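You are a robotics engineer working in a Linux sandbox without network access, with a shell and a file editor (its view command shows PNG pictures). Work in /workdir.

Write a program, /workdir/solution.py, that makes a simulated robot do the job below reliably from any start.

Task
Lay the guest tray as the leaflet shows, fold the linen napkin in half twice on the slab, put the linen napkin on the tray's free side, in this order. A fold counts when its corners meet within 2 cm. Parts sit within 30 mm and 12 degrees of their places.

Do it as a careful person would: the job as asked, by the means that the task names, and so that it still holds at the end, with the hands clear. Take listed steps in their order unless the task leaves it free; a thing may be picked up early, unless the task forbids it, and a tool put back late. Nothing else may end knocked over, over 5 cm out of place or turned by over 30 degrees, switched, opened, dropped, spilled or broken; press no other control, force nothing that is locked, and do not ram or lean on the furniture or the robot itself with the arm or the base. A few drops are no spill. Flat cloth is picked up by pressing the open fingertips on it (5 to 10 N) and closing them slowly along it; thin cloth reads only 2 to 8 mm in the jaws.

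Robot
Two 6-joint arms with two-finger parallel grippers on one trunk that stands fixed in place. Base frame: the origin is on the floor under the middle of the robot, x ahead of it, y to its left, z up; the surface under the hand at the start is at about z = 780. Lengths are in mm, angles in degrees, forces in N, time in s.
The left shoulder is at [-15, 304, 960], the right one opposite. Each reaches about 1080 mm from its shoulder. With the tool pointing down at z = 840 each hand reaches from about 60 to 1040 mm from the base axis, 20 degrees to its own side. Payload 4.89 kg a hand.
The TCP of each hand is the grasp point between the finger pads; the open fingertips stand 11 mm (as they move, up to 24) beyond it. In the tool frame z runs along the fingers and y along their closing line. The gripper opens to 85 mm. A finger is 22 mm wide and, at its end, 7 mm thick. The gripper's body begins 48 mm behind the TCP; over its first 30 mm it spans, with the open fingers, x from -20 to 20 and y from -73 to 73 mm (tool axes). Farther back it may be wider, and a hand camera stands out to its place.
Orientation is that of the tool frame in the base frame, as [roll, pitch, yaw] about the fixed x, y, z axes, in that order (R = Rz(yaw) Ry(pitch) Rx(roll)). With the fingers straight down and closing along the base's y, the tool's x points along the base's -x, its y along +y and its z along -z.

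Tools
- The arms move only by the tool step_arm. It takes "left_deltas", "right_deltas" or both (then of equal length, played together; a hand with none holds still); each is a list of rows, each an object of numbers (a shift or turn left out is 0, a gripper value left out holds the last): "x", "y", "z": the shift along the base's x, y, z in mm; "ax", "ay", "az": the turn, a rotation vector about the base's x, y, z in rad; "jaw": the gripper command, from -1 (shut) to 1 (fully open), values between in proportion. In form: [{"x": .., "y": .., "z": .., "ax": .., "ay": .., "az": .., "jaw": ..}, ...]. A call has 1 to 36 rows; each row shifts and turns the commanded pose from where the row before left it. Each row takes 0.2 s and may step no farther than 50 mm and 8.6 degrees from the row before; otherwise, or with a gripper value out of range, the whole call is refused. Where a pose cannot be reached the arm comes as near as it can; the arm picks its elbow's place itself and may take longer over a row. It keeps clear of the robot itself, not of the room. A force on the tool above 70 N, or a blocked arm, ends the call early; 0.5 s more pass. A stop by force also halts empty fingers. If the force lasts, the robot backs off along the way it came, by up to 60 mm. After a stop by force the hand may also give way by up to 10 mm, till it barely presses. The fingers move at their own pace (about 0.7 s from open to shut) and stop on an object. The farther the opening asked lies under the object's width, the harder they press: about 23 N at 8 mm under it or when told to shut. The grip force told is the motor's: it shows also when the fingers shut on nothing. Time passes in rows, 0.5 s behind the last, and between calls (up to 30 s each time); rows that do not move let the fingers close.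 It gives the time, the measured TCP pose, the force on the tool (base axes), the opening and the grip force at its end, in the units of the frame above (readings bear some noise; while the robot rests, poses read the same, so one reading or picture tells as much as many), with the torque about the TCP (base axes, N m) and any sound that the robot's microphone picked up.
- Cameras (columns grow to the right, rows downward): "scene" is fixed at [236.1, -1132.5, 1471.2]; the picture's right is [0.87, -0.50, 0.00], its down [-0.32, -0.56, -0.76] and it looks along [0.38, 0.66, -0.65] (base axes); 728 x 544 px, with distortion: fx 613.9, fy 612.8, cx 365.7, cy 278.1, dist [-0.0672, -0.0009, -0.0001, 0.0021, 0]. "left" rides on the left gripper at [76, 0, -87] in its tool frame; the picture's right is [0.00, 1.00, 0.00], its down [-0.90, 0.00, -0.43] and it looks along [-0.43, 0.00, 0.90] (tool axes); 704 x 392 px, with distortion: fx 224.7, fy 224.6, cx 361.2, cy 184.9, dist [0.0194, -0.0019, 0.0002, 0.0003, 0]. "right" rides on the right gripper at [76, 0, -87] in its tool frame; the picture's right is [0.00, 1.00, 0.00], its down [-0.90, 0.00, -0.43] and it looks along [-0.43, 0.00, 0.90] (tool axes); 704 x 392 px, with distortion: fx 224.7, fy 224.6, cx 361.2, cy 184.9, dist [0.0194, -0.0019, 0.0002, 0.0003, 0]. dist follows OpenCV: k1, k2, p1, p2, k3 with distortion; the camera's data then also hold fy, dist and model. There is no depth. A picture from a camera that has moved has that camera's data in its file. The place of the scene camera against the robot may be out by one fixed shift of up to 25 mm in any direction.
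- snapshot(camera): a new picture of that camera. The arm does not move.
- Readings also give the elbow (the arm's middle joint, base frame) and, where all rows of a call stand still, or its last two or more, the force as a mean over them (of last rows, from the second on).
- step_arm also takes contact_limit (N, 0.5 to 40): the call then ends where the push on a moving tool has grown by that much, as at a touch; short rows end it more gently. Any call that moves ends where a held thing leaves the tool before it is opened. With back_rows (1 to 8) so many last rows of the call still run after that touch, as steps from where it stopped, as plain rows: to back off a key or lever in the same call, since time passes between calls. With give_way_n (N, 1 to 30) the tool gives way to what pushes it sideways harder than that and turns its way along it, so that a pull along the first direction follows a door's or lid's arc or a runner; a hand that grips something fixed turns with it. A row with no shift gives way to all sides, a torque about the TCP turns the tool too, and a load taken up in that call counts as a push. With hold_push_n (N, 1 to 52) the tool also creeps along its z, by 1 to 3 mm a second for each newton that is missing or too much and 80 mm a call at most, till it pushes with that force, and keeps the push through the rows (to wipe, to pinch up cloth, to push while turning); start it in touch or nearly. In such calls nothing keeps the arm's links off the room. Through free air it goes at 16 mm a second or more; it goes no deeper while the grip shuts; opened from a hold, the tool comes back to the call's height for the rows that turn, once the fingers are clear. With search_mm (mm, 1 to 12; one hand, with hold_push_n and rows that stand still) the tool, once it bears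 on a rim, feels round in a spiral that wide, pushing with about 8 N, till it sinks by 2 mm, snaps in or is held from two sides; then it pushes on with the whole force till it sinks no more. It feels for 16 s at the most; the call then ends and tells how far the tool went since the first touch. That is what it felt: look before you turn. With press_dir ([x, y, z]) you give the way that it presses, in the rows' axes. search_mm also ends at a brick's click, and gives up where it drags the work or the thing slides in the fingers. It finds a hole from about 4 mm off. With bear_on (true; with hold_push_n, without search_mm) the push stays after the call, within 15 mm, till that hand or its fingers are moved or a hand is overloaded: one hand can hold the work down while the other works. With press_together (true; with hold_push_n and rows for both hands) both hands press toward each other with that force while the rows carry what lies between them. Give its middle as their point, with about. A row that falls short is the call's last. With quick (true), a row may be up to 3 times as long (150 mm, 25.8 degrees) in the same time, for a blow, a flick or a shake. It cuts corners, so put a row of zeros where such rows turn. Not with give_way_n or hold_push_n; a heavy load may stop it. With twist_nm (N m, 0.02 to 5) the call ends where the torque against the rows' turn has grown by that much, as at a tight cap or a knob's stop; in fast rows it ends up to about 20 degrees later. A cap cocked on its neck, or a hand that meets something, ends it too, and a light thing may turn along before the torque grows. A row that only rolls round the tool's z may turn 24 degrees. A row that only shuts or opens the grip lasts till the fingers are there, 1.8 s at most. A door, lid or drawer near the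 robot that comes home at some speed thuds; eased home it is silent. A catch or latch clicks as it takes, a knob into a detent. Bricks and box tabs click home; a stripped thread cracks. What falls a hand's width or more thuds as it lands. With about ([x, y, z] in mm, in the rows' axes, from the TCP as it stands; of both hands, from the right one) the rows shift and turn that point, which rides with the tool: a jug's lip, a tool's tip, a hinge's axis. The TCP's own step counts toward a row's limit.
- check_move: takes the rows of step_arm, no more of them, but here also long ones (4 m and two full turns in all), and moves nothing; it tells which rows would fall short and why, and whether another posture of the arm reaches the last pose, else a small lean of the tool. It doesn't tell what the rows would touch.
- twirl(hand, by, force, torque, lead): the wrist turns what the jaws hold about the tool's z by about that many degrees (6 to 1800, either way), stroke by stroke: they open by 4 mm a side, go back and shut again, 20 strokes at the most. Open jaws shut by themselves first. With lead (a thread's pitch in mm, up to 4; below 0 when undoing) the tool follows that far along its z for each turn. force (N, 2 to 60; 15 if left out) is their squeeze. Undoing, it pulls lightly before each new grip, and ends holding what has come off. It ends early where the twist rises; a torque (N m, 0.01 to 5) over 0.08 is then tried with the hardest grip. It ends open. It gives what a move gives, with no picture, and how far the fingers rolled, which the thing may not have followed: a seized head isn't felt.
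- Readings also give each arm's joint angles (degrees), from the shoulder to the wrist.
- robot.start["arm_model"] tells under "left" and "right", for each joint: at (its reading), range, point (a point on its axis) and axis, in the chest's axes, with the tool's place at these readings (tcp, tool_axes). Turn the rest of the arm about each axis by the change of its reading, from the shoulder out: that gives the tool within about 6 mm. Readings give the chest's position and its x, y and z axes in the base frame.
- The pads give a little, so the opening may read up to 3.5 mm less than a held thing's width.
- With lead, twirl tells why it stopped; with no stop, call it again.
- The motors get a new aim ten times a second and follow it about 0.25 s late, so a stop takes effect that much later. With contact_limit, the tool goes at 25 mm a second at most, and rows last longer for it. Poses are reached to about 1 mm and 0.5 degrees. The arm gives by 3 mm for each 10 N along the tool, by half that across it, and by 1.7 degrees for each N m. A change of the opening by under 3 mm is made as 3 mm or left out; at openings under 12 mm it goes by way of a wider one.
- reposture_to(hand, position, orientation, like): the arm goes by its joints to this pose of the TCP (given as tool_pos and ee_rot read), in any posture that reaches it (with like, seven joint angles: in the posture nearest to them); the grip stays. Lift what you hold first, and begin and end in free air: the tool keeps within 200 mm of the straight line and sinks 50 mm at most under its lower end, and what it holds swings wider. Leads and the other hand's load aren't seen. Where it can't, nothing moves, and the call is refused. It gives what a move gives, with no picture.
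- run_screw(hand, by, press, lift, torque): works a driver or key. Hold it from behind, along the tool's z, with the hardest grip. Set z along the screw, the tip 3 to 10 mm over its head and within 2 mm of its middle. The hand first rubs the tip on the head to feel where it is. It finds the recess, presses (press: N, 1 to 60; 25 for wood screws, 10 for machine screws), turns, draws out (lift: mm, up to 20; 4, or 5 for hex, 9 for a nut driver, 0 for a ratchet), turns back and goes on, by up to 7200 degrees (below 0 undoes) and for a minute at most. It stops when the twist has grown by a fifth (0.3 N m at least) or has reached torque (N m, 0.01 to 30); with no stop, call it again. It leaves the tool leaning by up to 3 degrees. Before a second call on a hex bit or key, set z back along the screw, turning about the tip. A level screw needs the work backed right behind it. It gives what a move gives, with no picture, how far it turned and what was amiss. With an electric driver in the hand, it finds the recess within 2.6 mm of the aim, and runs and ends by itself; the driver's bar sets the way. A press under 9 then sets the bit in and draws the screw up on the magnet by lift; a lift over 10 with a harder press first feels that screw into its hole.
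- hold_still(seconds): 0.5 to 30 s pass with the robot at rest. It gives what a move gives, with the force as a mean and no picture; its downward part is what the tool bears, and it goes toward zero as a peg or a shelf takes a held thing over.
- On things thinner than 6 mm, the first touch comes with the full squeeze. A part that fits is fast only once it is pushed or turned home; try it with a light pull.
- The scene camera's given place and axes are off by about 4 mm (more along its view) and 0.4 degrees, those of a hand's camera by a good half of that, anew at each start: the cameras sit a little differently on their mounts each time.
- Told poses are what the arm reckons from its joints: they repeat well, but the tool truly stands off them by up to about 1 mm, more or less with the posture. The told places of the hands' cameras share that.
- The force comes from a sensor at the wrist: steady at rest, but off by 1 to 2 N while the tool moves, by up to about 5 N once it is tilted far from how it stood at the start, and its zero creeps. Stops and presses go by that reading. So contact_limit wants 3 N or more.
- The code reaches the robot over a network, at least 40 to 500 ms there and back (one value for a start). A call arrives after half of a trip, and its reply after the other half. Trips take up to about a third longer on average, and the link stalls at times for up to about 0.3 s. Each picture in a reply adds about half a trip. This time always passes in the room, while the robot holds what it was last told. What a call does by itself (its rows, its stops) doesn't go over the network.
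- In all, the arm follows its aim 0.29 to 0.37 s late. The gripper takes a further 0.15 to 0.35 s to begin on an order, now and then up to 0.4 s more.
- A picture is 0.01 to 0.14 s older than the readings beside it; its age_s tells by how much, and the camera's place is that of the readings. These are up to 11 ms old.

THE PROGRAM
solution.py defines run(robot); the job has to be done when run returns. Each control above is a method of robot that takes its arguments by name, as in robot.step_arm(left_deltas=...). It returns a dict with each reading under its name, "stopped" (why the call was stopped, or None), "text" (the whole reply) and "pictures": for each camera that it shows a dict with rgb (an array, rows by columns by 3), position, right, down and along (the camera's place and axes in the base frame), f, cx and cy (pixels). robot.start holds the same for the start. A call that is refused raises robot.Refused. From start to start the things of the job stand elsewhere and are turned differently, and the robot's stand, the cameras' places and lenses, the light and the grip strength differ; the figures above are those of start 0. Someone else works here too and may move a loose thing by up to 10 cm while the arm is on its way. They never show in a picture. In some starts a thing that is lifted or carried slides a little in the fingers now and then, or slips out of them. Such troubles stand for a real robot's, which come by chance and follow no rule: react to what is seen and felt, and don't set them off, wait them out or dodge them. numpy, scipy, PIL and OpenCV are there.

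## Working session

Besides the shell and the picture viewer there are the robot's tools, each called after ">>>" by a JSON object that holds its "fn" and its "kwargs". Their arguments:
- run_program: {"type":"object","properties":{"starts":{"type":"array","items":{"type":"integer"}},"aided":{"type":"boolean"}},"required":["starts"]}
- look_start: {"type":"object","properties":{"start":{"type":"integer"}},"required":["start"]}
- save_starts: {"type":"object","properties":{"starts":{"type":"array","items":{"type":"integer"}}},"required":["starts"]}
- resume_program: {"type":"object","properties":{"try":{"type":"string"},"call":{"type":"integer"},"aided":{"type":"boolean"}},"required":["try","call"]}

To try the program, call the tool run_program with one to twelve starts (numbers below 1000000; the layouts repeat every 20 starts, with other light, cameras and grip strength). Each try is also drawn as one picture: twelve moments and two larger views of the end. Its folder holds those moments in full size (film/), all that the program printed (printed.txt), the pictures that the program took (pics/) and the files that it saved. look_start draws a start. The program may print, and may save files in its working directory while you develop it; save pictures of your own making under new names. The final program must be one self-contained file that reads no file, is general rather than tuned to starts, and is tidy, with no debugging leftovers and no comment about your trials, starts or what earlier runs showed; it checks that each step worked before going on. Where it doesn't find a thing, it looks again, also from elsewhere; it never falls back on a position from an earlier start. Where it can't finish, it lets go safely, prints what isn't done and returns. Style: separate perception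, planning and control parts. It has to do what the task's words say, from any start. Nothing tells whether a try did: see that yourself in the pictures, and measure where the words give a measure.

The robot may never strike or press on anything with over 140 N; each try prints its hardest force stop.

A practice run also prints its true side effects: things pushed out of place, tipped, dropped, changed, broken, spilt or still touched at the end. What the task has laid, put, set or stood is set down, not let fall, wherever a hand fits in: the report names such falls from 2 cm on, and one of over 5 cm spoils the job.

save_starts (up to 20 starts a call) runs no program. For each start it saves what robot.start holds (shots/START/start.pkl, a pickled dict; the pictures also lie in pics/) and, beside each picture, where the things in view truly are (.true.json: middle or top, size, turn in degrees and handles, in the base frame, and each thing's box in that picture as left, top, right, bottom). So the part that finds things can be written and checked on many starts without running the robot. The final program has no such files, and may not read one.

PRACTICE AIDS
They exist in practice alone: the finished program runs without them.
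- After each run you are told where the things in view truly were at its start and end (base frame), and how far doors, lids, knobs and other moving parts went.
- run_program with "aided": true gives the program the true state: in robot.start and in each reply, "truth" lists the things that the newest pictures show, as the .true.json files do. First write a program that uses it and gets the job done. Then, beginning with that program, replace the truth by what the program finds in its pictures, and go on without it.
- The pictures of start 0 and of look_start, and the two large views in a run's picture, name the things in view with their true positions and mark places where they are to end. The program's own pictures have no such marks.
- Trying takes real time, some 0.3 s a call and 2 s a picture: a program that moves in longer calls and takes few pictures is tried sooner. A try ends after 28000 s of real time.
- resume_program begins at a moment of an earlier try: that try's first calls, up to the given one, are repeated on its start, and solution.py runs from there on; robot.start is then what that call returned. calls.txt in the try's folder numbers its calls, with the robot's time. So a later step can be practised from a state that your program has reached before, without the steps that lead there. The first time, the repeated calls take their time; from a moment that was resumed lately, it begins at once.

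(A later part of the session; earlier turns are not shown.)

```bash
cd /workdir; cat src/f_control.py src/h_napkin.py
```

```text
# ---------------------------------------------------------------- control

def jaw(opening):
    return float(np.clip(opening / 42.5 - 1, -1, 1))


def row(shift=(0, 0, 0), turn=(0, 0, 0)):
    return dict(zip(("x", "y", "z", "ax", "ay", "az"), map(float, (*shift, *turn))))


def rows_between(poses):
    return [row(b[:3] - a[:3], Rotation.from_matrix(tool_axes(b) @ tool_axes(a).T).as_rotvec())
            for a, b in zip(poses, poses[1:])]


class Arms:
    """Both arms, with their latest readings."""

    def __init__(self, robot):
        self.robot, self.readings = robot, robot.start
        self.camera_offsets = {hand: np.zeros(3) for hand in HANDS}

    def pose(self, hand):
        axes = Rotation.from_euler("xyz", self.readings[f"{hand}_ee_rot"], degrees=True).as_matrix()
        lean = np.degrees(np.arccos(np.clip(-axes[2, 2], -1, 1))) * towards(bearing(axes[:, 2]))
        yaw = -bearing(tool_axes(pose((0, 0), 0, 0, lean)).T @ axes[:, 0])
        joints = self.readings[f"{hand}_joint angles"]
        wound = SIDES[hand] * (joints[6] - joints[0])
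        return np.r_[self.readings[f"{hand}_tool_pos"], wound + wrap(yaw - wound), lean]

    def poses(self):
        return {hand: self.pose(hand) for hand in HANDS}

    def opening(self, hand):
        return self.readings[f"{hand}_width"]

    def look(self, hand):
        picture = self.robot.snapshot(camera=hand)["pictures"][hand]
        return View(picture, self.pose(hand), self.opening(hand), self.camera_offsets[hand])

    def send(self, rows, **options):
        """Play the hands' rows; False if something stopped them."""
        for first in range(0, len(next(iter(rows.values()))), 36):
            self.readings = self.robot.step_arm(**{f"{hand}_deltas": rows[hand][first:first + 36] for hand in rows},
                                                **options)
            if self.readings["stopped"]:
                return False
        return True

    def move(self, paths, step=40, opening=None, **options):
        """Take the hands through their poses together; False if they did not get to the last."""
        cut = in_steps([[self.pose(hand), *path] for hand, path in paths.items()], step, 8)
        rows = {hand: rows_between(poses) for hand, poses in zip(paths, cut)}
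        for hand in paths if opening is not None else ():
            rows[hand][0]["jaw"] = jaw(opening)
        return self.send(rows, **options) and all(
            length(self.pose(hand)[:3] - path[-1][:3]) < 8 for hand, path in paths.items())

    def grip(self, hands, opening):
        self.send({hand: [{"jaw": jaw(opening)}] for hand in hands})

    def withdraw(self, hands, distance=0.0):
        """Draw the fingers back along themselves, then up to the travelling level."""
        backs = {hand: drawn_back(self.pose(hand), distance) for hand in hands}
        self.move({hand: [p, at_level(p, max(p[2], TRAVEL_LEVEL))] for hand, p in backs.items()}, step=25)

    def travel(self, goals, things, opening=85, rest=True):
        """Bring empty hands to their poses; a hand that has none goes to rest, or else stays."""
        resting = {hand: resting_pose(hand) for hand in HANDS if rest and hand not in goals}
        paths, room = transit(self.poses(), goals | resting, things, opening)
        if room < 4 and resting and goals:
            self.move(transit(self.poses(), resting, things, opening)[0])
            paths, room = transit(self.poses(), goals, things, opening)
        return self.move(paths, opening=opening)

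    def press(self, rows, force=8):
        """Come down on cloth, and play the hands' rows while pressing on it."""
        for part in ({hand: [row()] * 5 for hand in rows}, rows):
            self.send(part, hold_push_n=force, press_dir=[0, 0, -1])

    def bite(self, shifts, shut):
        """Press the open fingertips on cloth, shift them and close them along it, which raises a ridge."""
        closing = [{"jaw": jaw(opening)} for opening in np.linspace(BITE - 4, 12, 6)]
        closing += [{"jaw": jaw(0)}] if shut else [row()] * 2
        self.press({hand: [row(at_height(shift / 3, 0.0))] * 3 + closing for hand, shift in shifts.items()})
        self.send({hand: [row(3 * UP), row(), row()] for hand in shifts})

    def pinch(self, shifts):
        """Take hold of one ply, with a second bite for a hand that hardly has any; True if all hold it."""
        self.bite(shifts, True)
        self.grip(shifts, 0)
        weak = {hand: np.zeros(2) for hand in shifts if self.opening(hand) < 1.3}
        if weak:
            self.send({hand: [row(2 * UP), {"jaw": jaw(BITE)}] for hand in weak})
            self.bite(weak, True)
            self.grip(weak, 0)
        return self.holding(shifts)

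    def gather(self, shifts):
        """Take hold of two plies: two short bites keep them together in one ridge."""
        self.bite(shifts, False)
        self.send({hand: [row(2 * UP), row(), {"jaw": jaw(BITE + 2)}] for hand in shifts})
        self.bite(shifts, False)
        return self.clasp(shifts, (4.8, 9, 3.8, 9, 2.8), 0.9)

    def pleat(self, hand):
        """Take hold of four plies by one wide bite."""
        self.press({hand: [{"jaw": jaw(opening)} for opening in np.linspace(PLEAT - 4, 16, 12)] + [row()] * 2})
        self.send({hand: [row(3 * UP), row(), row()]})
        return self.clasp([hand], (12, 8.5, 5, 0), 4.5) and self.holding([hand])

    def clasp(self, hands, openings, force):
        """Try the openings until the jaws press with this force; a hard squeeze would wedge inner plies out."""
        for opening in openings:
            self.grip(hands, opening)
            hands = [hand for hand in hands if self.readings[f"{hand}_grip_force"] < force]
            if not hands:
                return True
        return False

    def holding(self, hands):
        return all(0.6 < self.opening(hand) < 16 for hand in hands)

    def smooth(self, shifts, first, last, force=8):
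        """Press the fingertips on cloth and open them along it, while the hands shift."""
        openings = np.linspace(first + 14, last, int((last - first) / 6))
        self.press({hand: [dict(row(at_height(shift / len(openings), 0.0)), jaw=jaw(opening)) for opening in openings]
                    + [row()] * 3 for hand, shift in shifts.items()}, force)

    def set_down(self):
        """Lower whatever a hand still holds until it rests, and let go of it."""
        for hand in HANDS:
            if self.opening(hand) > 0.6 and self.readings[f"{hand}_grip_force"] > 0.9:
                self.move({hand: [at_level(self.pose(hand), SLAB + 30)]}, step=5, contact_limit=5)
                self.grip([hand], self.opening(hand) + 16)
                self.withdraw([hand], 25)
# ---------------------------------------------------------------- the job: the napkin

class Napkin:
    """Spreads, folds and serves the napkin, and looks at it after every move."""

    def __init__(self, arms, table):
        self.arms, self.table = arms, table
        self.seen, self.last = None, None

    @property
    def things(self):
        return self.table.things("napkin")

    @property
    def bench(self):
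        return bench_of(self.table.tray)

    def look(self, xy, distance=400, **manner):
        table = self.table
        for _ in range(3):
            view = table.look_at(xy, distance, ahead=0.17, **manner)
            seen = napkin_silhouette(view, xy, 300, table.foot_at(xy, "napkin"), table.is_slab)
            if seen and seen.whole:
                break
            if not seen:
                table.overviews.clear()
                table.search("napkin", xy)
            xy, distance = seen.centre if seen else table.known["napkin"].xy, 470
        if not seen:
            raise Failure("the napkin is not to be seen")
        self.seen, table.known["napkin"] = seen, Thing("napkin", seen.centre)
        return seen

    def measure(self):
        """The napkin's rectangle from two opposite sides, which cancels the camera's offset."""
        (first, half), (second, other_half) = (self.look(self.seen.centre, 380, hand="left", yaw=yaw).rectangle()
                                               for yaw in (90, -90))
        turn = first.turn + wrap(second.turn - first.turn, 90) / 2
        return replace(first, xy=(first.xy + second.xy) / 2, turn=turn), (half + other_half) / 2

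    def carry(self, drape, stretch=False):
        """Pinch, lift and lay the cloth. Returns the hands that laid it and still hold it."""
        arms, hands = self.arms, list(drape.grips)

        def follow(way, **options):
            return arms.move({hand: [poses[hand] for poses in way] for hand in hands}, **options)

        if not arms.travel(drape.hover(SLAB + 70), self.things, BITE):
            return []
        follow([drape.hover(SLAB + 6)], step=20)
        if not (arms.pinch if drape.plies == 1 else arms.gather)(drape.slackening()):
            return []
        more = -drape.slack
        if not (follow(drape.lifting(more)[:1], step=20) and arms.holding(hands)):
            follow([drape.poses(drape.middle, SLAB + 12, 0, more)], step=20)
            return []
        if follow(drape.lifting(more)[1:], step=30) and arms.holding(hands) and stretch:
            follow(drape.lifting(345 - drape.span)[-1:], step=1.6, contact_limit=3.5)
            more = length(fingertips(arms.pose(hands[0])) - fingertips(arms.pose(hands[1]))) - drape.span - 8
            follow(drape.lifting(more)[-1:])
        for _ in hands:
            if not any(arms.holding([hand]) for hand in hands) or follow(drape.laying(more), step=22):
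                break
        return [hand for hand in hands if arms.holding([hand])]

    def set_tips_down(self, hands, centre):
        """Set held tips down moving inward, and stroke them out, so that they are not tucked under."""
        paths, shifts = {}, {}
        for hand in hands:
            p = self.arms.pose(hand)
            tip, closing = fingertips(p), towards(p[3] + 90)
            out = closing * np.clip(1.5 * (closing @ towards(bearing(tip - centre))), -1, 1)
            lean = towards(p[3]) * (towards(p[3]) @ p[4:])
            paths[hand] = [tip_pose(tip - back * out, SLAB + z, p[3], lean) for back, z in ((0, 18), (14, 5))]
            shifts[hand] = 39 * out
        self.arms.move(paths, step=6)
        self.arms.smooth(shifts, 0, 50)

    def let_go(self, drape, laid):
        self.arms.withdraw(drape.grips, 35)
        self.last = drape if laid else self.last
        self.look(drape.laid_centre if laid else self.seen.centre)

    def lay_out(self, drape):
        holding = self.carry(drape, stretch=len(drape.grips) == 2)
        if holding:
            self.set_tips_down(holding, drape.laid_centre)
        else:
            self.arms.grip(drape.grips, 30)
        self.let_go(drape, bool(holding))

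    def blunt_corners(self, limit):
        """The corners that the cloth does not fill, each with its gap."""
        corners = corners_of(*self.seen.rectangle())
        return [(corner, gap) for corner, gap in zip(corners, self.seen.gaps(corners)) if gap > limit]

    def stroke(self, corner, inset, opening):
        inward = bearing(self.seen.centre - corner)
        for hand, above in plan_stroke(corner + inset * towards(inward), inward, self.things).items():
            self.arms.travel({hand: above}, self.things, opening)
            self.arms.move({hand: [raised(above, -62)]}, step=20)
            self.arms.smooth({hand: max(inset - 42, 10) * towards(inward + 180)}, opening, 70, 6)
            self.arms.withdraw([hand], 30)

    def iron(self):
        """Stroke curled corners out; True if all of them then show."""
        for inset, opening, limit in ((52, 0, 7), (40, 26, 9), (35, 0, 9)):
            corners = self.blunt_corners(limit)
            for corner, gap in corners:
                self.stroke(corner, max(inset, 2 * gap + 10), opening)
            if corners:
                self.look(self.seen.centre)
            if not self.lies_open() or self.blunt_corners(22) and opening:
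                return False
        return not self.blunt_corners(12)

    def lies_open(self):
        return self.seen.area > 0.86 * NAPKIN ** 2 and self.seen.rectangle()[1][1] > NAPKIN / 2 - 12

    def tips_toward(self, direction):
        return sorted(self.seen.tips(), key=lambda tip: tip.angle / 3 - tip.xy @ towards(direction))

    def spread(self):
        """Hang the napkin by tips until it lies open: what trails behind a drape is a true corner."""
        spreads, self.last = 0, None
        for _ in range(16):
            on_bench = self.last and length(self.seen.centre - self.bench) < 200
            if on_bench and self.lies_open() and self.iron():
                return
            drape = plan_turning_over(self.seen, self.bench, self.things) if self.lies_open() else None
            tips = self.tips_toward(self.last.heading + 180 if on_bench else 90)
            if not drape and on_bench and (spreads < 4 or self.seen.area > 0.7 * NAPKIN ** 2):
                drape = plan_spread(self.seen, tips[0], self.bench, self.things)
            spreads = spreads + 1 if drape else 0
            self.lay_out(drape or plan_hang(tips, self.bench, self.things))
        raise Failure("the napkin does not lie open")

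    def has_shape(self, sides, spare, gap):
        """Whether the napkin was last seen as a full rectangle with these sides."""
        excess = 2 * self.seen.rectangle()[1] - sides
        return -16 < excess.min() and excess.max() < spare and not self.blunt_corners(gap)

    def fold_once(self):
        drape = plan_first_fold(*self.measure(), self.last.heading + 180, self.bench, self.things)
        if not drape:
            return False
        holding = self.carry(drape)
        self.arms.grip(HANDS, 30)
        self.let_go(drape, bool(holding))
        return len(holding) == 2 and self.has_shape((NAPKIN, NAPKIN / 2), 12, 14)

    def fold_again(self):
        self.table.check_tray()
        drape = plan_second_fold(*self.measure(), self.table.tray, self.things)
        if not drape:
            return False
        holding = self.carry(drape)
        self.arms.grip(HANDS, 20)
        self.arms.withdraw(HANDS, 50)
        self.last = drape
        self.look_at_square(drape.laid_centre if holding else self.seen.centre)
        return len(holding) == 2 and self.is_folded()

    def look_at_square(self, xy):
        """The twice folded napkin, its turn pointing to its spine."""
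        heading = self.last.heading
        box, _ = self.look(xy, 230, hand="right", yaw=heading).rectangle()
        return replace(box, turn=heading + wrap(box.turn - heading, 90), foot=self.table.foot_at(box.xy, "napkin"))

    def is_folded(self):
        return self.has_shape((NAPKIN / 2, NAPKIN / 2), 12, 14)

    def tow(self, grasp, *way):
        """Draw the napkin along the way by a pleat. Returns where its middle should then be."""
        arms = self.arms
        arms.travel({"right": raised(grasp, 46)}, self.things, PLEAT)
        arms.move({"right": [grasp]}, step=15)
        if arms.pleat("right") and arms.move({"right": way}, step=14):
            arms.smooth({"right": np.zeros(2)}, 12, PLEAT + 8, 6)
        else:
            arms.grip(["right"], 30)
        middle = fingertips(arms.pose("right")) - (NAPKIN / 4 - PLEAT_INSET) * towards(self.last.heading)
        arms.withdraw(["right"], 50)
        return middle

    def slide(self, first, last):
        arms = self.arms
        arms.travel({"right": raised(first, 46)}, self.things, BITE)
        arms.move({"right": [first]}, step=15)
        arms.press({"right": rows_between(in_steps([[first, last]], 6, 3)[0]) + [row()] * 2}, 5)
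        arms.withdraw(["right"], 50)
        return self.table.tray.point(*FREE_SIDE)

    def serve(self):
        """Bring the folded napkin to the tray's free side; True if it lies there, still folded."""
        table, xy = self.table, self.seen.centre
        for attempt in range(6):
            table.check_tray()
            square = self.look_at_square(xy)
            off, askew = length(table.tray.local(square.xy) - FREE_SIDE), abs(wrap(square.turn - table.tray.turn))
            if off < 16 + 2 * attempt and askew < 7 + attempt / 2:
                return self.is_folded()
            plan, act = (plan_slide, self.slide) if off < 80 else (plan_tow, self.tow)
            way = self.has_shape((NAPKIN / 2, NAPKIN / 2 - 8), 24, 20) and plan(square, table.tray, self.things)
            if not way:
                break
            xy = act(*way)
        return False

    def fold_and_serve(self):
        self.look(self.table.known["napkin"].xy, 360)
        for _ in range(6):
            self.spread()
            if self.fold_once() and self.fold_again() and self.serve():
                return
        raise Failure("the napkin's corners do not meet")


def run(robot):
    arms = Arms(robot)
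    table = Table(arms)
    steps = {"laying the tray": lambda: lay_tray(arms, table),
             "folding the napkin and putting it on the tray": Napkin(arms, table).fold_and_serve,
             "the last check of the tray": lambda: check_laid_tray(arms, table)}
    try:
        for name, step in list(steps.items()):
            step()
            del steps[name]
    except (Failure, robot.Refused) as trouble:
        print(f"Stopped: {trouble}. Not done: {'; '.join(steps)}.")
        arms.set_down()
    arms.travel({}, table.things())
```

```bash
cd /workdir; cat src/e_cloth_plan.py dev/exp.py dev/variants.py dev/wrap.py
```

```text
# ---------------------------------------------------------------- planning: the napkin

NAPKIN = 275.0
BITE = 40.0
# The folded napkin is taken by a pleat: the opening that gathers it, and how far it is behind the spine.
PLEAT, PLEAT_INSET = 61.0, 26.0
# The pleat's way along the tray: place, height, and the lean that keeps its ridge in line with the trailing edge.
TOW = ((-300, 18, 5), (-260, 37, 13), (-200, 37, 13), (-150, 33, 6), (-100, 26, -2), (-60, 18, -4), (-43, 14, 0))


def bench_of(tray):
    """The middle of the slab's stretch left of the tray, which both hands reach."""
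    return np.array([max(tray.xy[0] + 35, 545), tray.xy[1] + 460])


def corners_of(box, half):
    return np.array([box.point(*(half * signs)) for signs in ((1, 1), (-1, 1), (-1, -1), (1, -1))])


@dataclass
class Drape:
    """Pinch cloth, lift it, turn it and lay it down, so that it trails behind the hands.

    grips holds each hand's (x, y, yaw). The cloth lies toward `tail` from them and hangs down by
    `hang`. It is laid by moving toward `heading`, dragged by `drag`, until the hands are at `end`,
    `rest` above the slab. The fingers lean toward each other by `splay`, and back by the two
    `pitches`, at the beginning and at the end of the laying.
    """
    grips: dict
    tail: float
    end: np.ndarray
    heading: float
    hang: float
    drag: float
    height: float = 40
    rest: float = 24
    pitches: tuple = (0, 0)
    splay: float = 0
    slack: float = 0
    plies: int = 1

    @property
    def middle(self):
        return np.mean([grip[:2] for grip in self.grips.values()], 0)

    @property
    def span(self):
        return sum(length(grip[:2] - self.middle) for grip in self.grips.values())

    @property
    def laid_centre(self):
        return self.end - self.hang / 2 * towards(self.heading)

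    def poses(self, xy, z, turned, stretch=0.0, pitch=0.0, opening=0.0):
        turn = turned * wrap(self.heading + 180 - self.tail)
        frame, poses = Thing("napkin", xy, turn), {}
        for hand, (x, y, yaw) in self.grips.items():
            offset = (x, y) - self.middle
            point = frame.point(*(offset + stretch / 2 * offset / max(length(offset), 1)))
            lean = self.splay * (xy - point) / max(length(offset), 1) - pitch * towards(self.heading)
            ridge = towards(yaw + turn)
            free = np.outer(ridge, ridge) if opening else np.eye(2)
            poses[hand] = within_reach(
                hand, lambda more: tip_pose(point, z, yaw + turn, free @ (lean + more), opening), point)
        return poses

    def hover(self, z):
        return self.poses(self.middle, z, 0, opening=BITE)

    def slackening(self):
        """The hands' shifts that leave enough cloth between them for their inner fingers to gather."""
        return {hand: self.slack * (self.middle - grip[:2]) / max(self.span, 1) for hand, grip in self.grips.items()}

    def lifting(self, stretch=0.0):
        top = SLAB + self.hang + self.height
        start = self.end - (self.hang + self.drag + 20) * towards(self.heading)
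        return [self.poses(self.middle, SLAB + 60, 0, stretch)] + [
            self.poses(self.middle + (start - self.middle) * share, top, share, stretch, share * self.pitches[0])
            for share in (0, 0.33, 0.67, 1)]

    def laying(self, stretch=0.0):
        heights = self.hang * np.array([1, 0.92, 0.62, 0.25, 0])
        backs = heights + self.drag * np.array([1, 0.7, 0.25, 0.1, 0]) - [0, 0, 12, 12, 0]
        pitches = np.interp((0, 0.1, 0.5, 0.9, 1), (0, 1), self.pitches)
        return [self.poses(self.end - back * towards(self.heading), SLAB + z, 1, stretch, pitch)
                for back, z, pitch in zip(backs, heights + [12, 0, 0, 0, self.rest], pitches)]

    def merit(self, things):
        """The least room on the way, up to what is ample, and that less a little for turning and leaning."""
        first = self.hover(SLAB + 5)
        slackened = {hand: shifted(first[hand], at_height(shift, 0.0)) for hand, shift in self.slackening().items()}
        room = min(room_at(first, things, BITE), room_at(slackened, things, BITE), 20)
        for poses in self.lifting(-self.slack) + self.laying() if room > 0 else ():
            room = min(room, room_at(poses, things, 0))
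        awkward = sum(abs(p[3]) / 60 + length(p[4:]) / 2 for p in first.values())
        askew = abs(wrap(self.heading, 180)) / 10 * (len(first) - 1)
        return room, room - awkward - askew - abs(wrap(self.heading + 180 - self.tail)) / 30


def best_drape(drapes, things, flips=(0, 180)):
    """The best of the drapes, with each hand either way round; None if there is no room for any."""
    options = []
    for drape in drapes:
        for turns in product(flips, repeat=len(drape.grips)):
            grips = {hand: (x, y, unwound(hand, pose((x, y), SLAB, yaw + turn))[3])
                     for (hand, (x, y, yaw)), turn in zip(drape.grips.items(), turns)}
            room, merit = replace(drape, grips=grips).merit(things)
            if room > 0:
                options.append((merit, replace(drape, grips=grips)))
    return max(options, key=lambda option: option[0])[1] if options else None


def tip_grip(tip):
    """Where a tip of the cloth is pinched, and the yaw that closes the jaws along it."""
    return (*(tip.xy + 30 * towards(tip.inward)), tip.inward + 90)


def plan_hang(tips, bench, things):
    """Lift the cloth by the first tip that a hand can take, and draw it out on the bench."""
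    ends = (((-100, 85), 125), ((-100, -105), -125))
    for tip in tips:
        drape = best_drape([Drape({hand: tip_grip(tip)}, tip.inward, bench + end, heading, 345, 25, height=100)
                            for hand in HANDS for end, heading in ends], things)
        if drape:
            return drape
    raise Failure("the napkin is out of reach")


def two_handed(first, second, tails, centre, hang, drag, headings, **manner):
    """Drapes with the two grips, that leave the middle of what hangs near the centre."""
    return [Drape(dict(zip(hands, (first, second))), tail, centre + (hang / 2 - 15) * towards(heading) + (drag / 4, 0),
                  heading, hang, drag, **manner)
            for hands in (HANDS, HANDS[::-1]) for tail in tails for heading in headings
            if abs(wrap(heading + 180 - tail)) < 100]


def plan_by_tips(first, second, centre, bench, things, over=False):
    """Lift the cloth by two tips and lay it on the bench, with the same face up or turned over."""
    across = bearing(second.xy - first.xy) + 90
    body = (centre - first.xy) @ towards(across)
    tails = [across + turn + 180 * over for turn, sign in ((0, 1), (180, -1)) if sign * body > -20]
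    square = replace(second, inward=across + 180 * (abs(wrap(second.inward - across)) > 90))
    for tip, splay in ((second, 0), (second, 14), (square, 14)):
        drape = best_drape(two_handed(tip_grip(first), tip_grip(tip), tails, bench, 238, 45, (0, 180, -25, 25, 155, 205),
                                      splay=splay, slack=np.clip(length(tip.xy - first.xy) - 200, 0, 30)), things)
        if drape:
            return drape
    return None


def plan_spread(seen, anchor, bench, things):
    """Lift the cloth by the anchor tip and one that may be the next corner, or else lies on its hem."""
    def span(tip):
        return length(tip.xy - anchor.xy)

    tips = [tip for tip in seen.tips(160) if 130 < span(tip) < NAPKIN + 15]
    hems = [tip for tip in tips if span(tip) > NAPKIN - 50 and tip.angle < 140 and seen.bulge(anchor, tip) < 22]
    corners = [tip for tip in tips if tip.angle < 108]
    shoulders = [tip for tip in tips if seen.bulge(anchor, tip) < 14]
    ranked = (sorted(hems, key=lambda tip: tip.angle + seen.bulge(anchor, tip))
              + sorted(corners, key=lambda tip: tip.angle) + sorted(shoulders, key=span)[::-1])
    return next(filter(None, (plan_by_tips(anchor, tip, seen.centre, bench, things) for tip in ranked)), None)


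def plan_turning_over(seen, bench, things):
    """Lift the open cloth by its best two corners and lay it the other way up, which brings tucks on top."""
    corners = corners_of(*seen.rectangle())
    gaps, inwards = np.maximum(seen.gaps(corners), 0), bearing((seen.centre - corners).T)
    tips = [Tip(corner + gap * towards(inward), 90, inward, 0) for corner, gap, inward in zip(corners, gaps, inwards)]
    return next(filter(None, (plan_by_tips(tips[i - 1], tips[i], seen.centre, bench, things, over=True)
                              for i in np.argsort(gaps + np.roll(gaps, 1)))), None)


def plan_stroke(xy, inward, things):
    """The hand, and its pose above the point, that opens its fingertips along a corner's diagonal."""
    drape = best_drape([Drape({hand: (*xy, inward + 90)}, inward, xy + 30 * towards(inward), inward + 180, 20, 0)
                        for hand in HANDS], things)
    return drape.hover(SLAB + 70) if drape else {}


def plan_first_fold(box, half, smooth_side, bench, things):
    """Lift the middle line by its ends and lay both halves down together, the smoother one below."""
    for headings in ((22, 202), (8, 188, 35, 215)):
        drapes = []
        for axis, sign in product((0, 1), (1, -1)):
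            line, below = box.turn + 90 * axis, box.turn + 90 * axis + 90 * sign
            smooth = np.cos(np.radians(below - smooth_side))
            middle = box.xy + smooth * (half[1 - axis] - NAPKIN / 2 + 2) * towards(below)
            grips = [(*(middle + end * (half[axis] - 18) * towards(line)), line) for end in (1, -1)]
            drapes += two_handed(*grips, [below + 180], bench, 116, 150, headings, pitches=(0, 10), rest=7)
        drape = (best_drape([drape for drape in drapes if abs(wrap(drape.tail - smooth_side)) > 120], things)
                 or best_drape(drapes, things))
        if drape:
            return drape
    return None


def plan_second_fold(box, half, tray, things):
    """Lift the strip's middle by its ends, the cameras outward, and lay it in line with the tray's free side."""
    line = wrap(box.turn + 90, 180)
    near, far = (box.xy + end * (half[1] - 18) * towards(line) for end in (-1, 1))
    drapes = [Drape({"right": (*near, line), "left": (*far, line + 180)}, line + 90, tray.point(u, FREE_SIDE[1] + v),
                    tray.turn + askew, 111.5, drag, rest=16, pitches=(30, 30), splay=15, plies=2)
              for u, v, askew, drag in ((-345, 0, 0, 90), (-320, 0, 0, 70), (-320, 10, 8, 60), (-320, 20, 16, 60),
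                                        (-345, 50, 0, 90), (-345, 100, 0, 90))]
    return next(filter(None, (best_drape([drape], things, flips=(0,)) for drape in drapes)), None)


def plan_tow(square, tray, things):
    """The right hand's low way from a pleat at the spine, over the rim, to the free side; None if it is barred."""
    pleat = square.point(NAPKIN / 4 - PLEAT_INSET, 0)
    grasp = tip_pose(pleat, square.foot + 14, square.turn, opening=PLEAT)
    way = [tip_pose(tray.point(u, FREE_SIDE[1]), SLAB + z, tray.turn, lean * towards(tray.turn), 12)
           for u, z, lean in TOW if u > tray.local(pleat)[0] + 10]
    if room_at({"right": grasp}, things, PLEAT) > 0 and room_along({"right": [grasp] + way}, things, 12) > 0:
        return [grasp] + way
    return None


def plan_slide(square, tray, things):
    """The right hand's poses before and after it slides the napkin home on the tray; None if it is barred."""
    goal = Thing("napkin", tray.point(*FREE_SIDE), tray.turn)
    for point, yaw in product(((0, 0), (35, 0), (-35, 0), (0, -35), (0, 35)), (0, 90)):
        way = [tip_pose(t.point(*point), TRAY_FLOOR + 14, t.turn + yaw, opening=BITE) for t in (square, goal)]
        if min(room_at({"right": p}, things, BITE) for p in way) > 5:
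            return way
    return None


def corner_views(s, corners, name, ds=(-125, 125)):
    old, centre = _S['tag'], s.seen.centre
    box = s.seen.rectangle()[0]
    for k, c in enumerate(corners):
        inward = box.turn + 45 + 90 * np.round(wrap(bearing(centre - c) - box.turn - 45) / 90)
        for d in ds:
            xy = c + d * towards(inward); opts = []
            for hand in HANDS:
                vp = viewpoint(hand, xy, 175, 0.17, wrap(inward + 90, 180))
                opts.append((min(room_at({hand: vp}, s.things, 85), 25) + (hand == ('left' if c[1] > -30 else 'right')) * 8, hand))
            if max(opts)[0] < 14: continue
            _S['tag'] = f"cv_{name}_{k}_{'in' if d > 0 else 'out'}"
            s.table.look_at(xy, 175, max(opts)[1], ahead=0.17, yaw=wrap(inward + 90, 180))
            _S['ev'].append((_S['clock'], 'CV', _S['n'], name, c, inward, d, dict(s.arms.camera_offsets)))
    _S['tag'] = old


def _open_corners(s, n):
    C = corners_of(*s.seen.rectangle()); T = np.array(_nap())[:, :2]
    return C[np.argsort(length(C[:, None] - T).min(1))[:n]]


def tail(s):
    s.last.heading = -90; _S.update(tag='serve', f2=1); arms = s.arms
    grasp, *way = plan_tow(s.look_at_square(s.seen.centre), s.table.tray, s.things)
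    arms.travel({"right": raised(grasp, 46)}, s.things, PLEAT)
    arms.move({"right": [grasp]}, step=15)
    arms.pleat("right")
    for k, part in enumerate((way[:2], way[2:4], way[4:5], way[5:])):
        arms.move({"right": part}, step=14); L('leg', k, _nap(), _top()); cv2.imwrite(f"s{20 + k}_leg.jpg", arms.robot.r.snapshot(camera='right')['pictures']['right']['rgb'][:, :, ::-1])
    arms.smooth({"right": np.zeros(2)}, 12, PLEAT + 8, 6)
    arms.withdraw(["right"], 50)
    s.look_at_square(s.table.tray.point(*FREE_SIDE)); L(_top(), _worst()); cv2.imwrite("s29_end.jpg", np.roll(arms.robot.r.snapshot(camera='right')['pictures']['right']['rgb'][:, :, ::-1], 60, 0))


def close(arms, hands, w0, w1):
    arms.press({h: [{"jaw": jaw(w)} for w in np.linspace(w0 - 4, w1, int(round((w0 - w1) / 4.5)))] + [row()] * 2 for h in hands})


def strategy(arms, kind):
    if kind == 'S2':
        close(arms, HANDS, 68, 12)
    else:
        w1, w2 = dict(S1=(14, 42), S3=(27, 55))[kind]
        close(arms, HANDS, 41, w1); yield 'b1'
        for h in HANDS:
            arms.send({h: [row(7 * UP), row(), {"jaw": jaw(w2)}, row(), row(), row(), row(-4 * UP)]})
            arms.send({h: [row()] * 5}, hold_push_n=8, press_dir=[0, 0, -1])
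        yield 're'
        close(arms, HANDS, w2, 12)
    arms.send({h: [row(3 * UP), row(), row()] for h in HANDS}); yield 'b2'
    arms.grip(HANDS, 4.2); yield 'clasp'


def lines(s):
    arms = s.arms; _S['tag'] = 'x'
    box, half = s.measure(); d0 = plan_second_fold(box, half, s.table.tray, s.things); ax = towards(box.turn)
    w0 = 68 if KIND == 'S2' else 41
    C = np.array(_nap(), float)[:, :2]; oh = min(HANDS, key=lambda h: length(C.mean(0) - d0.grips[h][:2]))
    L('open hand', oh, box.turn, half)
    for k, (end, off) in enumerate(((0, OFFS[0]), (1, OFFS[1]), (-1, OFFS[2]))):
        C = np.array(_nap(), float)[:, :2]; u = (C - box.xy) @ ax
        shift = off + (0 if not end else u[np.sign(u) == end].mean() - end * 55)
        d = replace(d0, grips={h: (*(np.array(g[:2]) + shift * ax), g[2]) for h, g in d0.grips.items()})
        P = lambda z, w: d.poses(d.middle, SLAB + z, 0, opening=w)
        arms.travel(P(70, w0), s.things, w0); arms.move({h: [p] for h, p in P(6, w0).items()}, step=20)
        def note(name):
            L('  ', k, name, [(arms.opening(h), arms.readings[h + '_grip_force']) for h in HANDS], ((np.array(_nap(), float)[:, :2] - C) @ ax).round())
            if name in ('b2', 'clasp', 'up', 're'):
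                _S['k'] = _S.get('k', 0) + 1
                cv2.imwrite(f"s{_S['k']:02d}_{k}_{name}.jpg", arms.robot.r.snapshot(camera=oh)['pictures'][oh]['rgb'][:, :, ::-1])
        for name in strategy(arms, KIND): note(name)
        arms.move({h: [raised(arms.pose(h), 30)] for h in HANDS}, step=15); note('up')
        if k == 2: break
        arms.move({h: [raised(arms.pose(h), -27)] for h in HANDS}, step=15)
        arms.smooth({h: np.zeros(2) for h in HANDS}, 4, 84, 6); arms.withdraw(HANDS, 30)
VARIANTS = [dict(KIND=k, OFFS=(3, -3, 0)) for k in ('S2', 'S1', 'S3')]
RESUME, SNAP, AT, CAP, VIEWS = 'lines', False, (596., 113.), 430, False
FAST = True


def _survey(s):
    T = s.arms.readings['truth']; cups = []
    for t in T:
        k = {v: k for k, v in _NAME.items()}.get(t['name']) or ('napkin' if 'napkin' in t['name'] else None)
        if not k or k == 'leaflet': continue
        c, y = np.array(t['centre'][:2]), t.get('yaw', 0)
        if k == 'cup': cups.append(Thing(k, c - 13.5 * towards(y), y))
        else: s.known[k] = Thing(k, c, y - 90 * (k == 'creamer') - 180 * (k == 'tray' and y > 0))
    s.known['cup 1'], s.known['cup 2'] = sorted(cups, key=lambda c: -c.xy[1])
    s.known['surroundings'] = replace(s.tray, kind='surroundings')
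    s.find_leaflet()
    for h in HANDS: s.known['saucer'] = s.calibrate(h, s.known['saucer'])
    for k in ('cup 2', 'creamer', 'tea cake', 'rice cake'): LEAFLET.pop(k)
if FAST: Table.survey = _survey


def _resume(robot):
    arms = Arms(robot); table = Table(arms)
    tray = Thing('tray', np.array([437., -347.]), -90)
    table.known = {'tray': tray, 'surroundings': replace(tray, kind='surroundings', xy=tray.xy + (0, 40)), 'leaflet': Thing('leaflet', np.array([778., -259.]), -95)}
    for n, (uv, t) in dict(LEAFLET).items(): table.known[n] = Thing(n.rstrip(' 12'), tray.point(*uv), -90 + t, 783)
    arms.camera_offsets = {'left': np.array([-1.3, -1.9, 0]), 'right': np.array([3, 1.9, 0])}
    napkin = Napkin(arms, table); napkin.last = Drape({}, 0, None, 180, 0, 0)
    globals()[RESUME](napkin, *([] if napkin.look(np.array(AT), 330) else []))


# ================= development wrapper (never in the final file)
import pickle, os, time, traceback
np.set_printoptions(precision=1, suppress=True, linewidth=250)
_log = open('log.txt', 'w', buffering=1); _S = {'n': 0, 'truth': [], 'clock': 0, 'tag': '', 'ev': []}
def L(*a): print(f"[{_S['clock']:.0f}]", *a, file=_log)
def _nap():
    n = [t for t in _S['truth'] if t['name'] == 'linen napkin']
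    return np.array(n[0]['own_corners']).round().astype(int).tolist() if n else None
class _Robot:
    def __init__(s, r): s.r = r; s.start = r.start; s.Refused = r.Refused; s.last = r.start
    def _seen(s, r):
        _S['clock'] = r.get('clock', _S['clock']); _S['truth'] = r.get('truth') or _S['truth']; return r
    def step_arm(s, **k):
        r = s._seen(s.r.step_arm(**k)); s.last = r
        hs = [h for h in HANDS if h + '_deltas' in k]
        _S['ev'].append((_S['clock'], _S['tag'], {h: (r[h + '_tool_pos'], r[h + '_ee_rot'], r[h + '_width']) for h in hs}, _nap()))
        if 'hold_push_n' in k: L('      push', len(k[hs[0] + '_deltas']), [(r[h + '_width'], round(r[h + '_ft_force'][2], 1)) for h in hs])
        if r['stopped'] and 'as was asked' not in r['stopped']: L('STOPPED', r['stopped'][:150])
        for l in r['text'].split('\n'):
            if 'short by' in l or 'sound' in l.lower() or 'microphone' in l: L('TEXT', l[:200])
        return r
    def snapshot(s, camera):
        r = s._seen(s.r.snapshot(camera=camera)); _S['n'] += 1
        pickle.dump((r['pictures'][camera], r.get('truth'), {k: v for k, v in s.last.items() if k.startswith(camera)}), open(f"p{_S['n']:03d}_{camera}_{_S['tag'].replace(' ', '_')}.pkl", 'wb'))
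        return r
def _hook(owner, name, before=None, after=None, tag=None):
    f = owner[name] if isinstance(owner, dict) else getattr(owner, name)
    def g(*a, **k):
        old = _S['tag']
        if tag: _S['tag'] = tag(*a) if callable(tag) else tag
        if before: before(*a, **k)
        try: r = f(*a, **k)
        finally: _S['tag'] = old
        if after: after(r, *a, **k)
        return r
    owner.__setitem__(name, g) if isinstance(owner, dict) else setattr(owner, name, g)
_NAME = {'tray': 'guest tray', 'cup': 'teacup', 'creamer': 'creamer', 'saucer': 'tea saucer', 'tea cake': 'wrapped tea cake', 'rice cake': 'wrapped rice cake', 'leaflet': 'leaflet'}
def _err(f):
    out = []
    for t in _S['truth']:
        if t['name'] != _NAME.get(f.kind): continue
        c = np.array(t['centre'][:2]); y = t['yaw']
        if f.kind == 'cup': c = c - 13.5 * towards(y)
        if f.kind == 'creamer': y -= 90
        if f.kind == 'leaflet': c = c - 96 * towards(y + 90)
        out.append((length(c - f.xy), f"err {f.xy - c} {wrap(f.turn - y, 360 if f.kind in ('cup', 'creamer') else 180):.0f} tilt {t.get('tilt')}"))
    return f'{f.xy} {f.turn:.0f} s{f.score:.2f} ' + (min(out)[1] if out else '')
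G = globals()
_hook(Table, 'examine', after=lambda r, s, n, g: L('examine', n, r, _err(s.known[n]) if r else g.xy))
_hook(Table, 'confirm_tray', after=lambda r, s: L('tray', r, _err(s.tray)), tag='tray')
_hook(Table, 'find_leaflet', after=lambda r, s: L('leaflet', _err(s.known['leaflet']) if 'leaflet' in s.known else None), tag='leaflet')
_hook(Table, 'search', before=lambda s, n, *a: L('search', n), tag='search')
_hook(G, 'refine', after=lambda r, v, t: L('  pre', _err(r), 'moved', length(r.xy - t.xy).round(1)) if _S['tag'].startswith('carry') else None)
_hook(Table, 'calibrate', after=lambda r, s, h, t: L('calibrated', h, s.arms.camera_offsets[h], _err(r)))
_hook(G, 'plan_carry', after=lambda r, *a: L('  plan', r[0], r[1][0], r[1][-1], len(r[1])))
_hook(G, 'carry_part', before=lambda a, t, n: L('carry', n), tag=lambda a, t, n: 'carry ' + n)
_hook(G, 'lay_part', tag=lambda a, t, n: n, after=lambda r, a, t, n: L('LAID', n, t.tray.local(t.known[n].xy), round(wrap(t.known[n].turn - t.tray.turn))))
_hook(G, 'transit', after=lambda r, *a: L('  transit room', round(r[1]), {h: p[-1] for h, p in r[0].items()}) if r[1] < 4 else None)
def _moved(r, s, paths, *a, **k):
    e = max(length(s.pose(h)[:3] - p[-1][:3]) for h, p in paths.items())
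    if 'contact_limit' in k: L('    guarded', r, [(s.pose(h)[:3] - p[-1][:3]).round(1).tolist() for h, p in paths.items()], [s.opening(h) for h in paths])
    elif e > 3: L('    off', round(e, 1), r, {h: (s.pose(h) - p[-1]).round(1).tolist() for h, p in paths.items()})
_hook(Arms, 'move', after=_moved)
_hook(Arms, 'pinch', after=lambda r, s, hs, *a: L('  pinch', [s.opening(h) for h in hs], _nap()))
_hook(Arms, 'bite', after=lambda r, s, hs, *a: L('    bite', [s.opening(h) for h in hs], _nap()))
_hook(Napkin, 'carry', after=lambda r, s, d, **k: L('  laid', r, [s.arms.opening(h) for h in d.grips], _nap(), 'W', _worst()))
def _worst():
    C = np.array(_nap() or [[0, 0, 0]], float); return length(C[:, None] - C).max().round()
def _drape(s, d, *a, **k):
    L('DRAPE', _S['tag'], {h: np.array(g).round().tolist() for h, g in d.grips.items()}, 'tail', round(d.tail), 'end', d.end, 'head', round(d.heading), 'hang', round(d.hang), 'room', np.array(d.merit(s.things)))
    _S['ev'].append((_S['clock'], 'DRAPE', _S['n'], _S['tag'], d.__dict__.copy()))
_hook(Napkin, 'carry', before=_drape)
_hook(Napkin, 'stroke', before=lambda s, c, n, o: L('  stroke', c, round(n), o))
class _Late(Failure): pass
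def _cap(s, d):
    if _S['clock'] > CAP: raise _Late('dev time cap')
_hook(Napkin, 'lay_out', before=_cap)
def _looked(r, s, *a, **k):
    try: b, h = r.rectangle(); x = f'rect {b.xy} {b.turn:.1f} {2 * h} gaps {r.gaps(corners_of(b, h))}'
    except Exception: x = ''
    L('  seen', _S['n'], f'area {r.area / 275 ** 2:.2f}', r.whole, x, _nap())
_hook(Napkin, 'look', after=_looked)
for _n in ('spread', 'iron', 'fold_once', 'fold_again', 'serve'): _hook(Napkin, _n, tag=_n, after=lambda r, s, n=_n: L('DONE', n, r, _nap(), 'W', _worst()))
_hook(Napkin, 'spread', after=lambda r, s: corner_views(s, _open_corners(s, 4), 'open', (-125,)) if VIEWS else None)
_hook(Napkin, 'fold_once', after=lambda r, s: corner_views(s, _open_corners(s, 2), 'strip') if r and VIEWS else None)
_hook(Napkin, 'fold_again', after=lambda r, s: corner_views(s, _open_corners(s, 1), 'square') if r and VIEWS else None)
_hook(Napkin, 'tow', before=lambda s, *a: _S.update(f2=1), after=lambda r, s, *a: L('  towed', _nap(), 'W', _worst(), _top()))
_hook(Napkin, 'slide', after=lambda r, s, *a: L('  slid', _nap(), 'W', _worst()))
def _top(): return [(t['top_z'] - 780, [c[2] - 780 for c in t['corners']]) for t in _S['truth'] if t['name'] == 'linen napkin']
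def _snap(arms, name, hands=HANDS):
    if _S['tag'] not in ('fold_again', 'serve') or not _S.get('f2'): return
    L('      >', name, [(arms.opening(h), arms.readings[h + '_grip_force']) for h in HANDS], _nap(), 'W', _worst(), 'top', _top())
    _S['k'] = _S.get('k', 0) + 1
    for h in hands if SNAP else ():
        cv2.imwrite(f"s{_S['k']:02d}_{h}_{name}.jpg", arms.robot.r.snapshot(camera=h)['pictures'][h]['rgb'][:, :, ::-1])
_hook(Napkin, 'carry', before=lambda s, d, **k: _S.update(f2=_S['tag'] == 'fold_again'))
_hook(Arms, 'grip', before=lambda s, hs, w: _snap(s, f'pre{w:.0f}', hs), after=lambda r, s, hs, w: _snap(s, f'grip{w:.0f}', hs if w < 12 else ()))
_hook(Drape, 'laying', before=lambda d, *a: _snap(_S['arms'], 'hang') if _S.get('carry') else None)
_hook(Arms, 'gather', after=lambda r, s, *a: _S.update(carry=1, arms=s))
_hook(Napkin, 'carry', after=lambda *a, **k: _S.update(carry=0))
_run = run
def run(robot):
    start = os.path.basename(os.getcwd())
    for i in range(1000):
        try: os.close(os.open(f'/workdir/tmp/v/{i}', os.O_CREAT | os.O_EXCL)); break
        except (FileExistsError): pass
        except OSError: i = 0; break
    v = VARIANTS[i % len(VARIANTS)]; G.update(v); L('variant', i, {k: str(x).replace(' ', '').replace(',', '_').strip('()') for k, x in v.items()}, start)
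    try: (_resume if RESUME else _run)(_Robot(robot))
    except Exception: L(traceback.format_exc()); print('crash', traceback.format_exc()[-300:])
    pickle.dump(_S['ev'], open('events.pkl', 'wb')); L('END cpu', round(time.process_time()))
```

```bash
cd /workdir; cat src/a_common.py src/c_cloth_view.py; ls runs/072_start93 | tr '\n' ' '; cat dev/raw.py dev/st.py
```

```text
"""Lay the guest tray, fold the linen napkin twice on the slab and put it on the tray.

Lengths are in mm, angles in degrees, places in the robot's base frame. A hand pose is
[x, y, z, yaw, lean_x, lean_y]: the tool points down, is turned by yaw, and its fingers then
lean toward (lean_x, lean_y) by the length of that vector.
"""
from dataclasses import dataclass, replace
from itertools import product

import cv2
import numpy as np
from scipy.sparse.csgraph import shortest_path
from scipy.spatial.transform import Rotation

SLAB = 780.0
UP = np.array([0.0, 0.0, 1.0])
HANDS = ("left", "right")


class Failure(Exception):
    """A step of the job cannot be done."""


# ---------------------------------------------------------------- geometry

def wrap(angle, period=360):
    return (angle + period / 2) % period - period / 2


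def towards(angle):
    return np.stack([np.cos(np.radians(angle)), np.sin(np.radians(angle))], -1)


def bearing(vector):
    return np.degrees(np.arctan2(vector[1], vector[0]))


def length(vector):
    return np.linalg.norm(vector, axis=-1)


def at_height(xy, z):
    xy = np.asarray(xy, float)[..., :2]
    return np.concatenate([xy, np.broadcast_to(z, xy.shape[:-1])[..., None]], -1)


def pose(xy, z, yaw=0.0, lean=(0.0, 0.0)):
    return np.array([xy[0], xy[1], z, yaw, lean[0], lean[1]], float)


def tool_axes(p):
    """The tool's x, y and z axes as columns."""
    c, s = towards(p[3])
    upright = np.array([[-c, -s, 0.0], [-s, c, 0.0], [0.0, 0.0, -1.0]])
    return cv2.Rodrigues(np.radians([p[5], -p[4], 0.0]))[0] @ upright


def shifted(p, shift):
    return p + np.r_[shift, 0.0, 0.0, 0.0]


def raised(p, rise):
    return shifted(p, rise * UP)


def at_level(p, z):
    return raised(p, z - p[2])


def drawn_back(p, distance):
    return shifted(p, -distance * tool_axes(p)[:, 2])


def finger_reach(opening):
    """How far the fingertips stand beyond the TCP."""
    return np.sqrt(57.5 ** 2 - (opening / 2 - 5.5) ** 2) - 33


def tip_pose(xy, z, yaw, lean=(0.0, 0.0), opening=0.0):
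    """The pose that has the fingertips at the given point."""
    return drawn_back(pose(xy, z, yaw, lean), finger_reach(opening))


def fingertips(p):
    """Where the shut fingertips are, seen from above."""
    return drawn_back(p, -finger_reach(0))[:2]


@dataclass
class Thing:
    """An object as seen. Its turn points along its handle, its spout or its long side."""
    kind: str
    xy: np.ndarray
    turn: float = 0.0
    foot: float = SLAB
    score: float = 1.0

    def point(self, u, v):
        return self.xy + u * towards(self.turn) + v * towards(self.turn + 90)

    def local(self, xy):
        return (xy - self.xy) @ np.stack([towards(self.turn), towards(self.turn + 90)], -1)


def top_view(view, middle, half, z, cell=2.0):
    """The view's channels on a level square (rows along x, columns along y), and its points."""
    ticks = np.arange(-half, half + 1, cell)
    xy = middle + grid(ticks, ticks).reshape(len(ticks), len(ticks), 2)
    return view.colours(at_height(xy, z)), xy


@dataclass
class Tip:
    """A pointed place on the napkin's border, with its angle and the direction that halves it."""
    xy: np.ndarray
    angle: float
    inward: float
    index: int


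@dataclass
class Silhouette:
    """The napkin from above: its anticlockwise border, its area and its centre."""
    border: np.ndarray
    area: float
    centre: np.ndarray
    whole: bool

    def tips(self, bluntest=140, arm=24):
        before, after = (bearing((np.roll(self.border, shift, 0) - self.border).T) for shift in (arm, -arm))
        angles = (before - after) % 360
        sharpest = np.min([np.roll(angles, shift) for shift in range(-arm, arm + 1)], 0)
        return [Tip(self.border[i], angles[i], after[i] + angles[i] / 2, i)
                for i in np.flatnonzero((angles == sharpest) & (angles < bluntest))]

    def bulge(self, first, second):
        """How far the border between two tips strays from their chord, the straighter way round."""
        strays = abs((self.border - first.xy) @ towards(bearing(second.xy - first.xy) + 90))
        low, high = sorted((first.index, second.index))
        return min(strays[low:high + 1].max(), np.r_[strays[high:], strays[:low + 1]].max())

    def rectangle(self):
        """The rectangle along the middles of its sides, as a thing with its two half lengths."""
        _, _, turn = cv2.minAreaRect(self.border.astype(np.float32))
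        box = Thing("napkin", self.centre, turn)
        for _ in range(3):
            local = box.local(self.border)
            half = abs(local).max(0)
            ends, slopes = np.zeros((2, 2, 2))
            for axis, (k, sign) in product((0, 1), enumerate((-1, 1))):
                side = local[(sign * local[:, axis] > 0) & (abs(local[:, 1 - axis]) < 0.7 * half[1 - axis])]
                slopes[axis, k], ends[axis, k] = np.polyfit(side[:, 1 - axis], side[:, axis], 1)
            lean = np.average(slopes.mean(1) * [-1, 1], weights=half[::-1] ** 2)
            box = replace(box, xy=box.point(*ends.mean(1)), turn=box.turn + np.degrees(np.arctan(lean)))
        half = np.diff(ends)[:, 0] / 2
        return (box, half) if half[0] > half[1] else (replace(box, turn=box.turn + 90), half[::-1])

    def gaps(self, points):
        """How far each point lies outside of the border."""
        border = self.border.astype(np.float32)
        return np.array([-cv2.pointPolygonTest(border, tuple(map(float, xy)), True) for xy in points])


def grown(mask, size):
    return cv2.dilate(mask.astype(np.uint8), np.ones((size, size))) > 0


def napkin_silhouette(view, middle, half, foot=SLAB, allowed=None):
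    """The largest pale green patch round the middle that lies on the red slab or on the tray."""
    colours, xy = top_view(view, middle, half, foot + 2, 1.5)
    seen = colours[..., SEEN] > 0.99
    allowed = seen if allowed is None else seen & allowed(xy)
    red, blue = cv2.GaussianBlur(colours[..., RED], (0, 0), 1.2), colours[..., BLUE]
    green = allowed & (red < 0.04) & (colours[..., BRIGHT] > 4.3) & (red + blue < -0.2) & (blue < -0.08)
    _, labels, stats, _ = cv2.connectedComponentsWithStats(cv2.erode(green.astype(np.uint8), np.ones((5, 5))))
    cores = [labels == i for i in np.argsort(-stats[:, cv2.CC_STAT_AREA]) if i and stats[i, cv2.CC_STAT_AREA] > 600]
    cores = [core for core in cores
             if foot > SLAB or (red[grown(core, 41) & ~grown(core, 21)] > 0.2).mean() > 0.5]
    if not cores:
        return None
    core = cores[0]
    level = np.median(colours[core, BRIGHT])
    ground = np.median(colours[allowed & grown(core, 61) & ~core, BRIGHT])
    lit = ramp(colours[..., BRIGHT], min(ground, level - 0.8), level)
    cloth = allowed & (red < np.median(red[core]) - 0.02 + 0.25 * lit) & (lit > (0.0 if foot == SLAB else 0.55)) & (blue < -0.06)
    cloth = cv2.morphologyEx(cloth.astype(np.uint8), cv2.MORPH_OPEN, cv2.getStructuringElement(cv2.MORPH_CROSS, (3, 3)))
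    cloth = cv2.morphologyEx(cloth, cv2.MORPH_CLOSE, np.ones((5, 5)))
    _, labels = cv2.connectedComponents(cloth)
    patch = (labels == np.bincount(labels[core]).argmax()).astype(np.uint8)
    contour = max(cv2.findContours(patch, cv2.RETR_EXTERNAL, cv2.CHAIN_APPROX_NONE)[0], key=len)[:, 0]
    border = xy[contour[:, 1], contour[:, 0]]
    if cv2.contourArea(border.astype(np.float32), oriented=True) < 0:
        border = border[::-1]
    moments = cv2.moments(border.astype(np.float32))
    visible = cv2.erode(seen.astype(np.uint8), np.ones((7, 7)), borderValue=0)
    return Silhouette(border, moments["m00"], np.array([moments["m10"], moments["m01"]]) / moments["m00"],
                      bool(visible[contour[:, 1], contour[:, 0]].all()))


calls.txt events.pkl film film.png log.txt p001_right_leaflet.pkl p002_left_.pkl p003_left_.pkl p004_right_.pkl p005_right_.pkl p006_right_tray.pkl p007_left_carry_cup_1.pkl p008_right_cup_1.pkl p009_right_tray.pkl p010_left_carry_saucer.pkl p011_left_saucer.pkl p012_left_saucer.pkl p013_right_tray.pkl p014_left_carry_saucer.pkl p015_right_saucer.pkl p016_right_.pkl p017_left_spread.pkl p018_left_spread.pkl p019_left_iron.pkl p020_left_iron.pkl p021_left_iron.pkl p022_left_iron.pkl p023_left_iron.pkl p024_left_cv_open_0_out.pkl p025_left_fold_once.pkl p026_left_fold_once.pkl p027_left_fold_once.pkl p028_left_fold_once.pkl p029_left_cv_strip_0_out.pkl p030_left_cv_strip_0_in.pkl p031_right_cv_strip_1_out.pkl p032_left_cv_strip_1_in.pkl p033_right_tray.pkl p034_left_fold_again.pkl p035_left_fold_again.pkl p036_left_fold_again.pkl p037_right_fold_again.pkl p038_left_cv_square_0_out.pkl p039_left_cv_square_0_in.pkl p040_right_tray.pkl p041_right_serve.pkl p042_right_tray.pkl p043_right_serve.pkl p044_right_tray.pkl p045_right_.pkl pics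 printed.txt solution.py # python dev/raw.py cols scale x0 x1 y0 y1 pkl...
import sys,pickle,cv2,numpy as np
c,sc,x0,x1,y0,y1=int(sys.argv[1]),float(sys.argv[2]),*map(int,sys.argv[3:7]); ims=[]
for f in sys.argv[7:]:
    im=cv2.resize(pickle.load(open(f,'rb'))[0]['rgb'][y0:y1,x0:x1,::-1],None,fx=sc,fy=sc,interpolation=cv2.INTER_CUBIC); cv2.putText(im,f.split('/')[-2][:3]+'s'+f.split('/')[-2][9:]+' '+f.split('/')[-1][:-4],(3,14),0,0.45,(0,255,255)); ims.append(im)
while len(ims)%c: ims.append(ims[0]*0)
cv2.imwrite('/workdir/tmp/a.png',np.vstack([np.hstack(ims[i:i+c]) for i in range(0,len(ims),c)]))
# python dev/st.py batch : corner errors per stage in the napkin's own frame
import sys,glob,re,numpy as np,ast
np.set_printoptions(linewidth=250,suppress=True)
for d in sorted(glob.glob(f'/workdir/runs/{sys.argv[1]}_start*'),key=lambda d:int(d.split('start')[1])):
    if len(sys.argv)>2 and d.split('start')[1] not in sys.argv[2:]: continue
    T=open(d+'/log.txt').read().split('\n'); print(d[-7:],T[0][12:70],'spreads',sum('DRAPE spread' in l for l in T),'strokes',sum('  stroke' in l for l in T))
    head=0; tag=''
    for l in T:
        if 'DRAPE' in l: head=float(re.search(r'head (\S+)',l)[1]); tag=l.split()[2]; span=re.search(r'\{.*\}',l)[0]
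        m=re.search(r'\[\[.*\]\]',l)
        if not m or 'DRAPE' in l: continue
        if not (('DONE' in l and 'iron' not in l) or (tag=='fold_again' and (' bite' in l or 'laid' in l))): continue
        C=np.array(ast.literal_eval(m[0]),float); a=np.radians(head); R=np.array([[np.cos(a),np.sin(a),0],[-np.sin(a),np.cos(a),0],[0,0,1]])
        D=np.linalg.norm(C[:,None]-C,axis=-1)
        if 'spread' in l: print('   ',l[:m.start()],'sides',[round(D[i,(i+1)%4]) for i in range(4)],'z',C[:,2]-780); continue
        if 'fold_once' in l:
            P=sorted([(D[i,j],i,j) for i in range(4) for j in range(i)])[:2]; prev=C
            print('   ',l[:m.start()],'head',head,[(j,i,((C[i]-C[j])@R.T).round().astype(int).tolist()) for _,i,j in P]); continue
        if ' bite' in l:
            ax=C[np.argmax(D[0])]-C[0]; ax/=np.linalg.norm(ax); print('       ',l[:m.start()].split('bite')[1],((C-prev)@ax).round()); continue
        print('   ',l[:m.start()],((C-C.mean(0))@R.T).round().astype(int).tolist(),'W',D.max().round())
```

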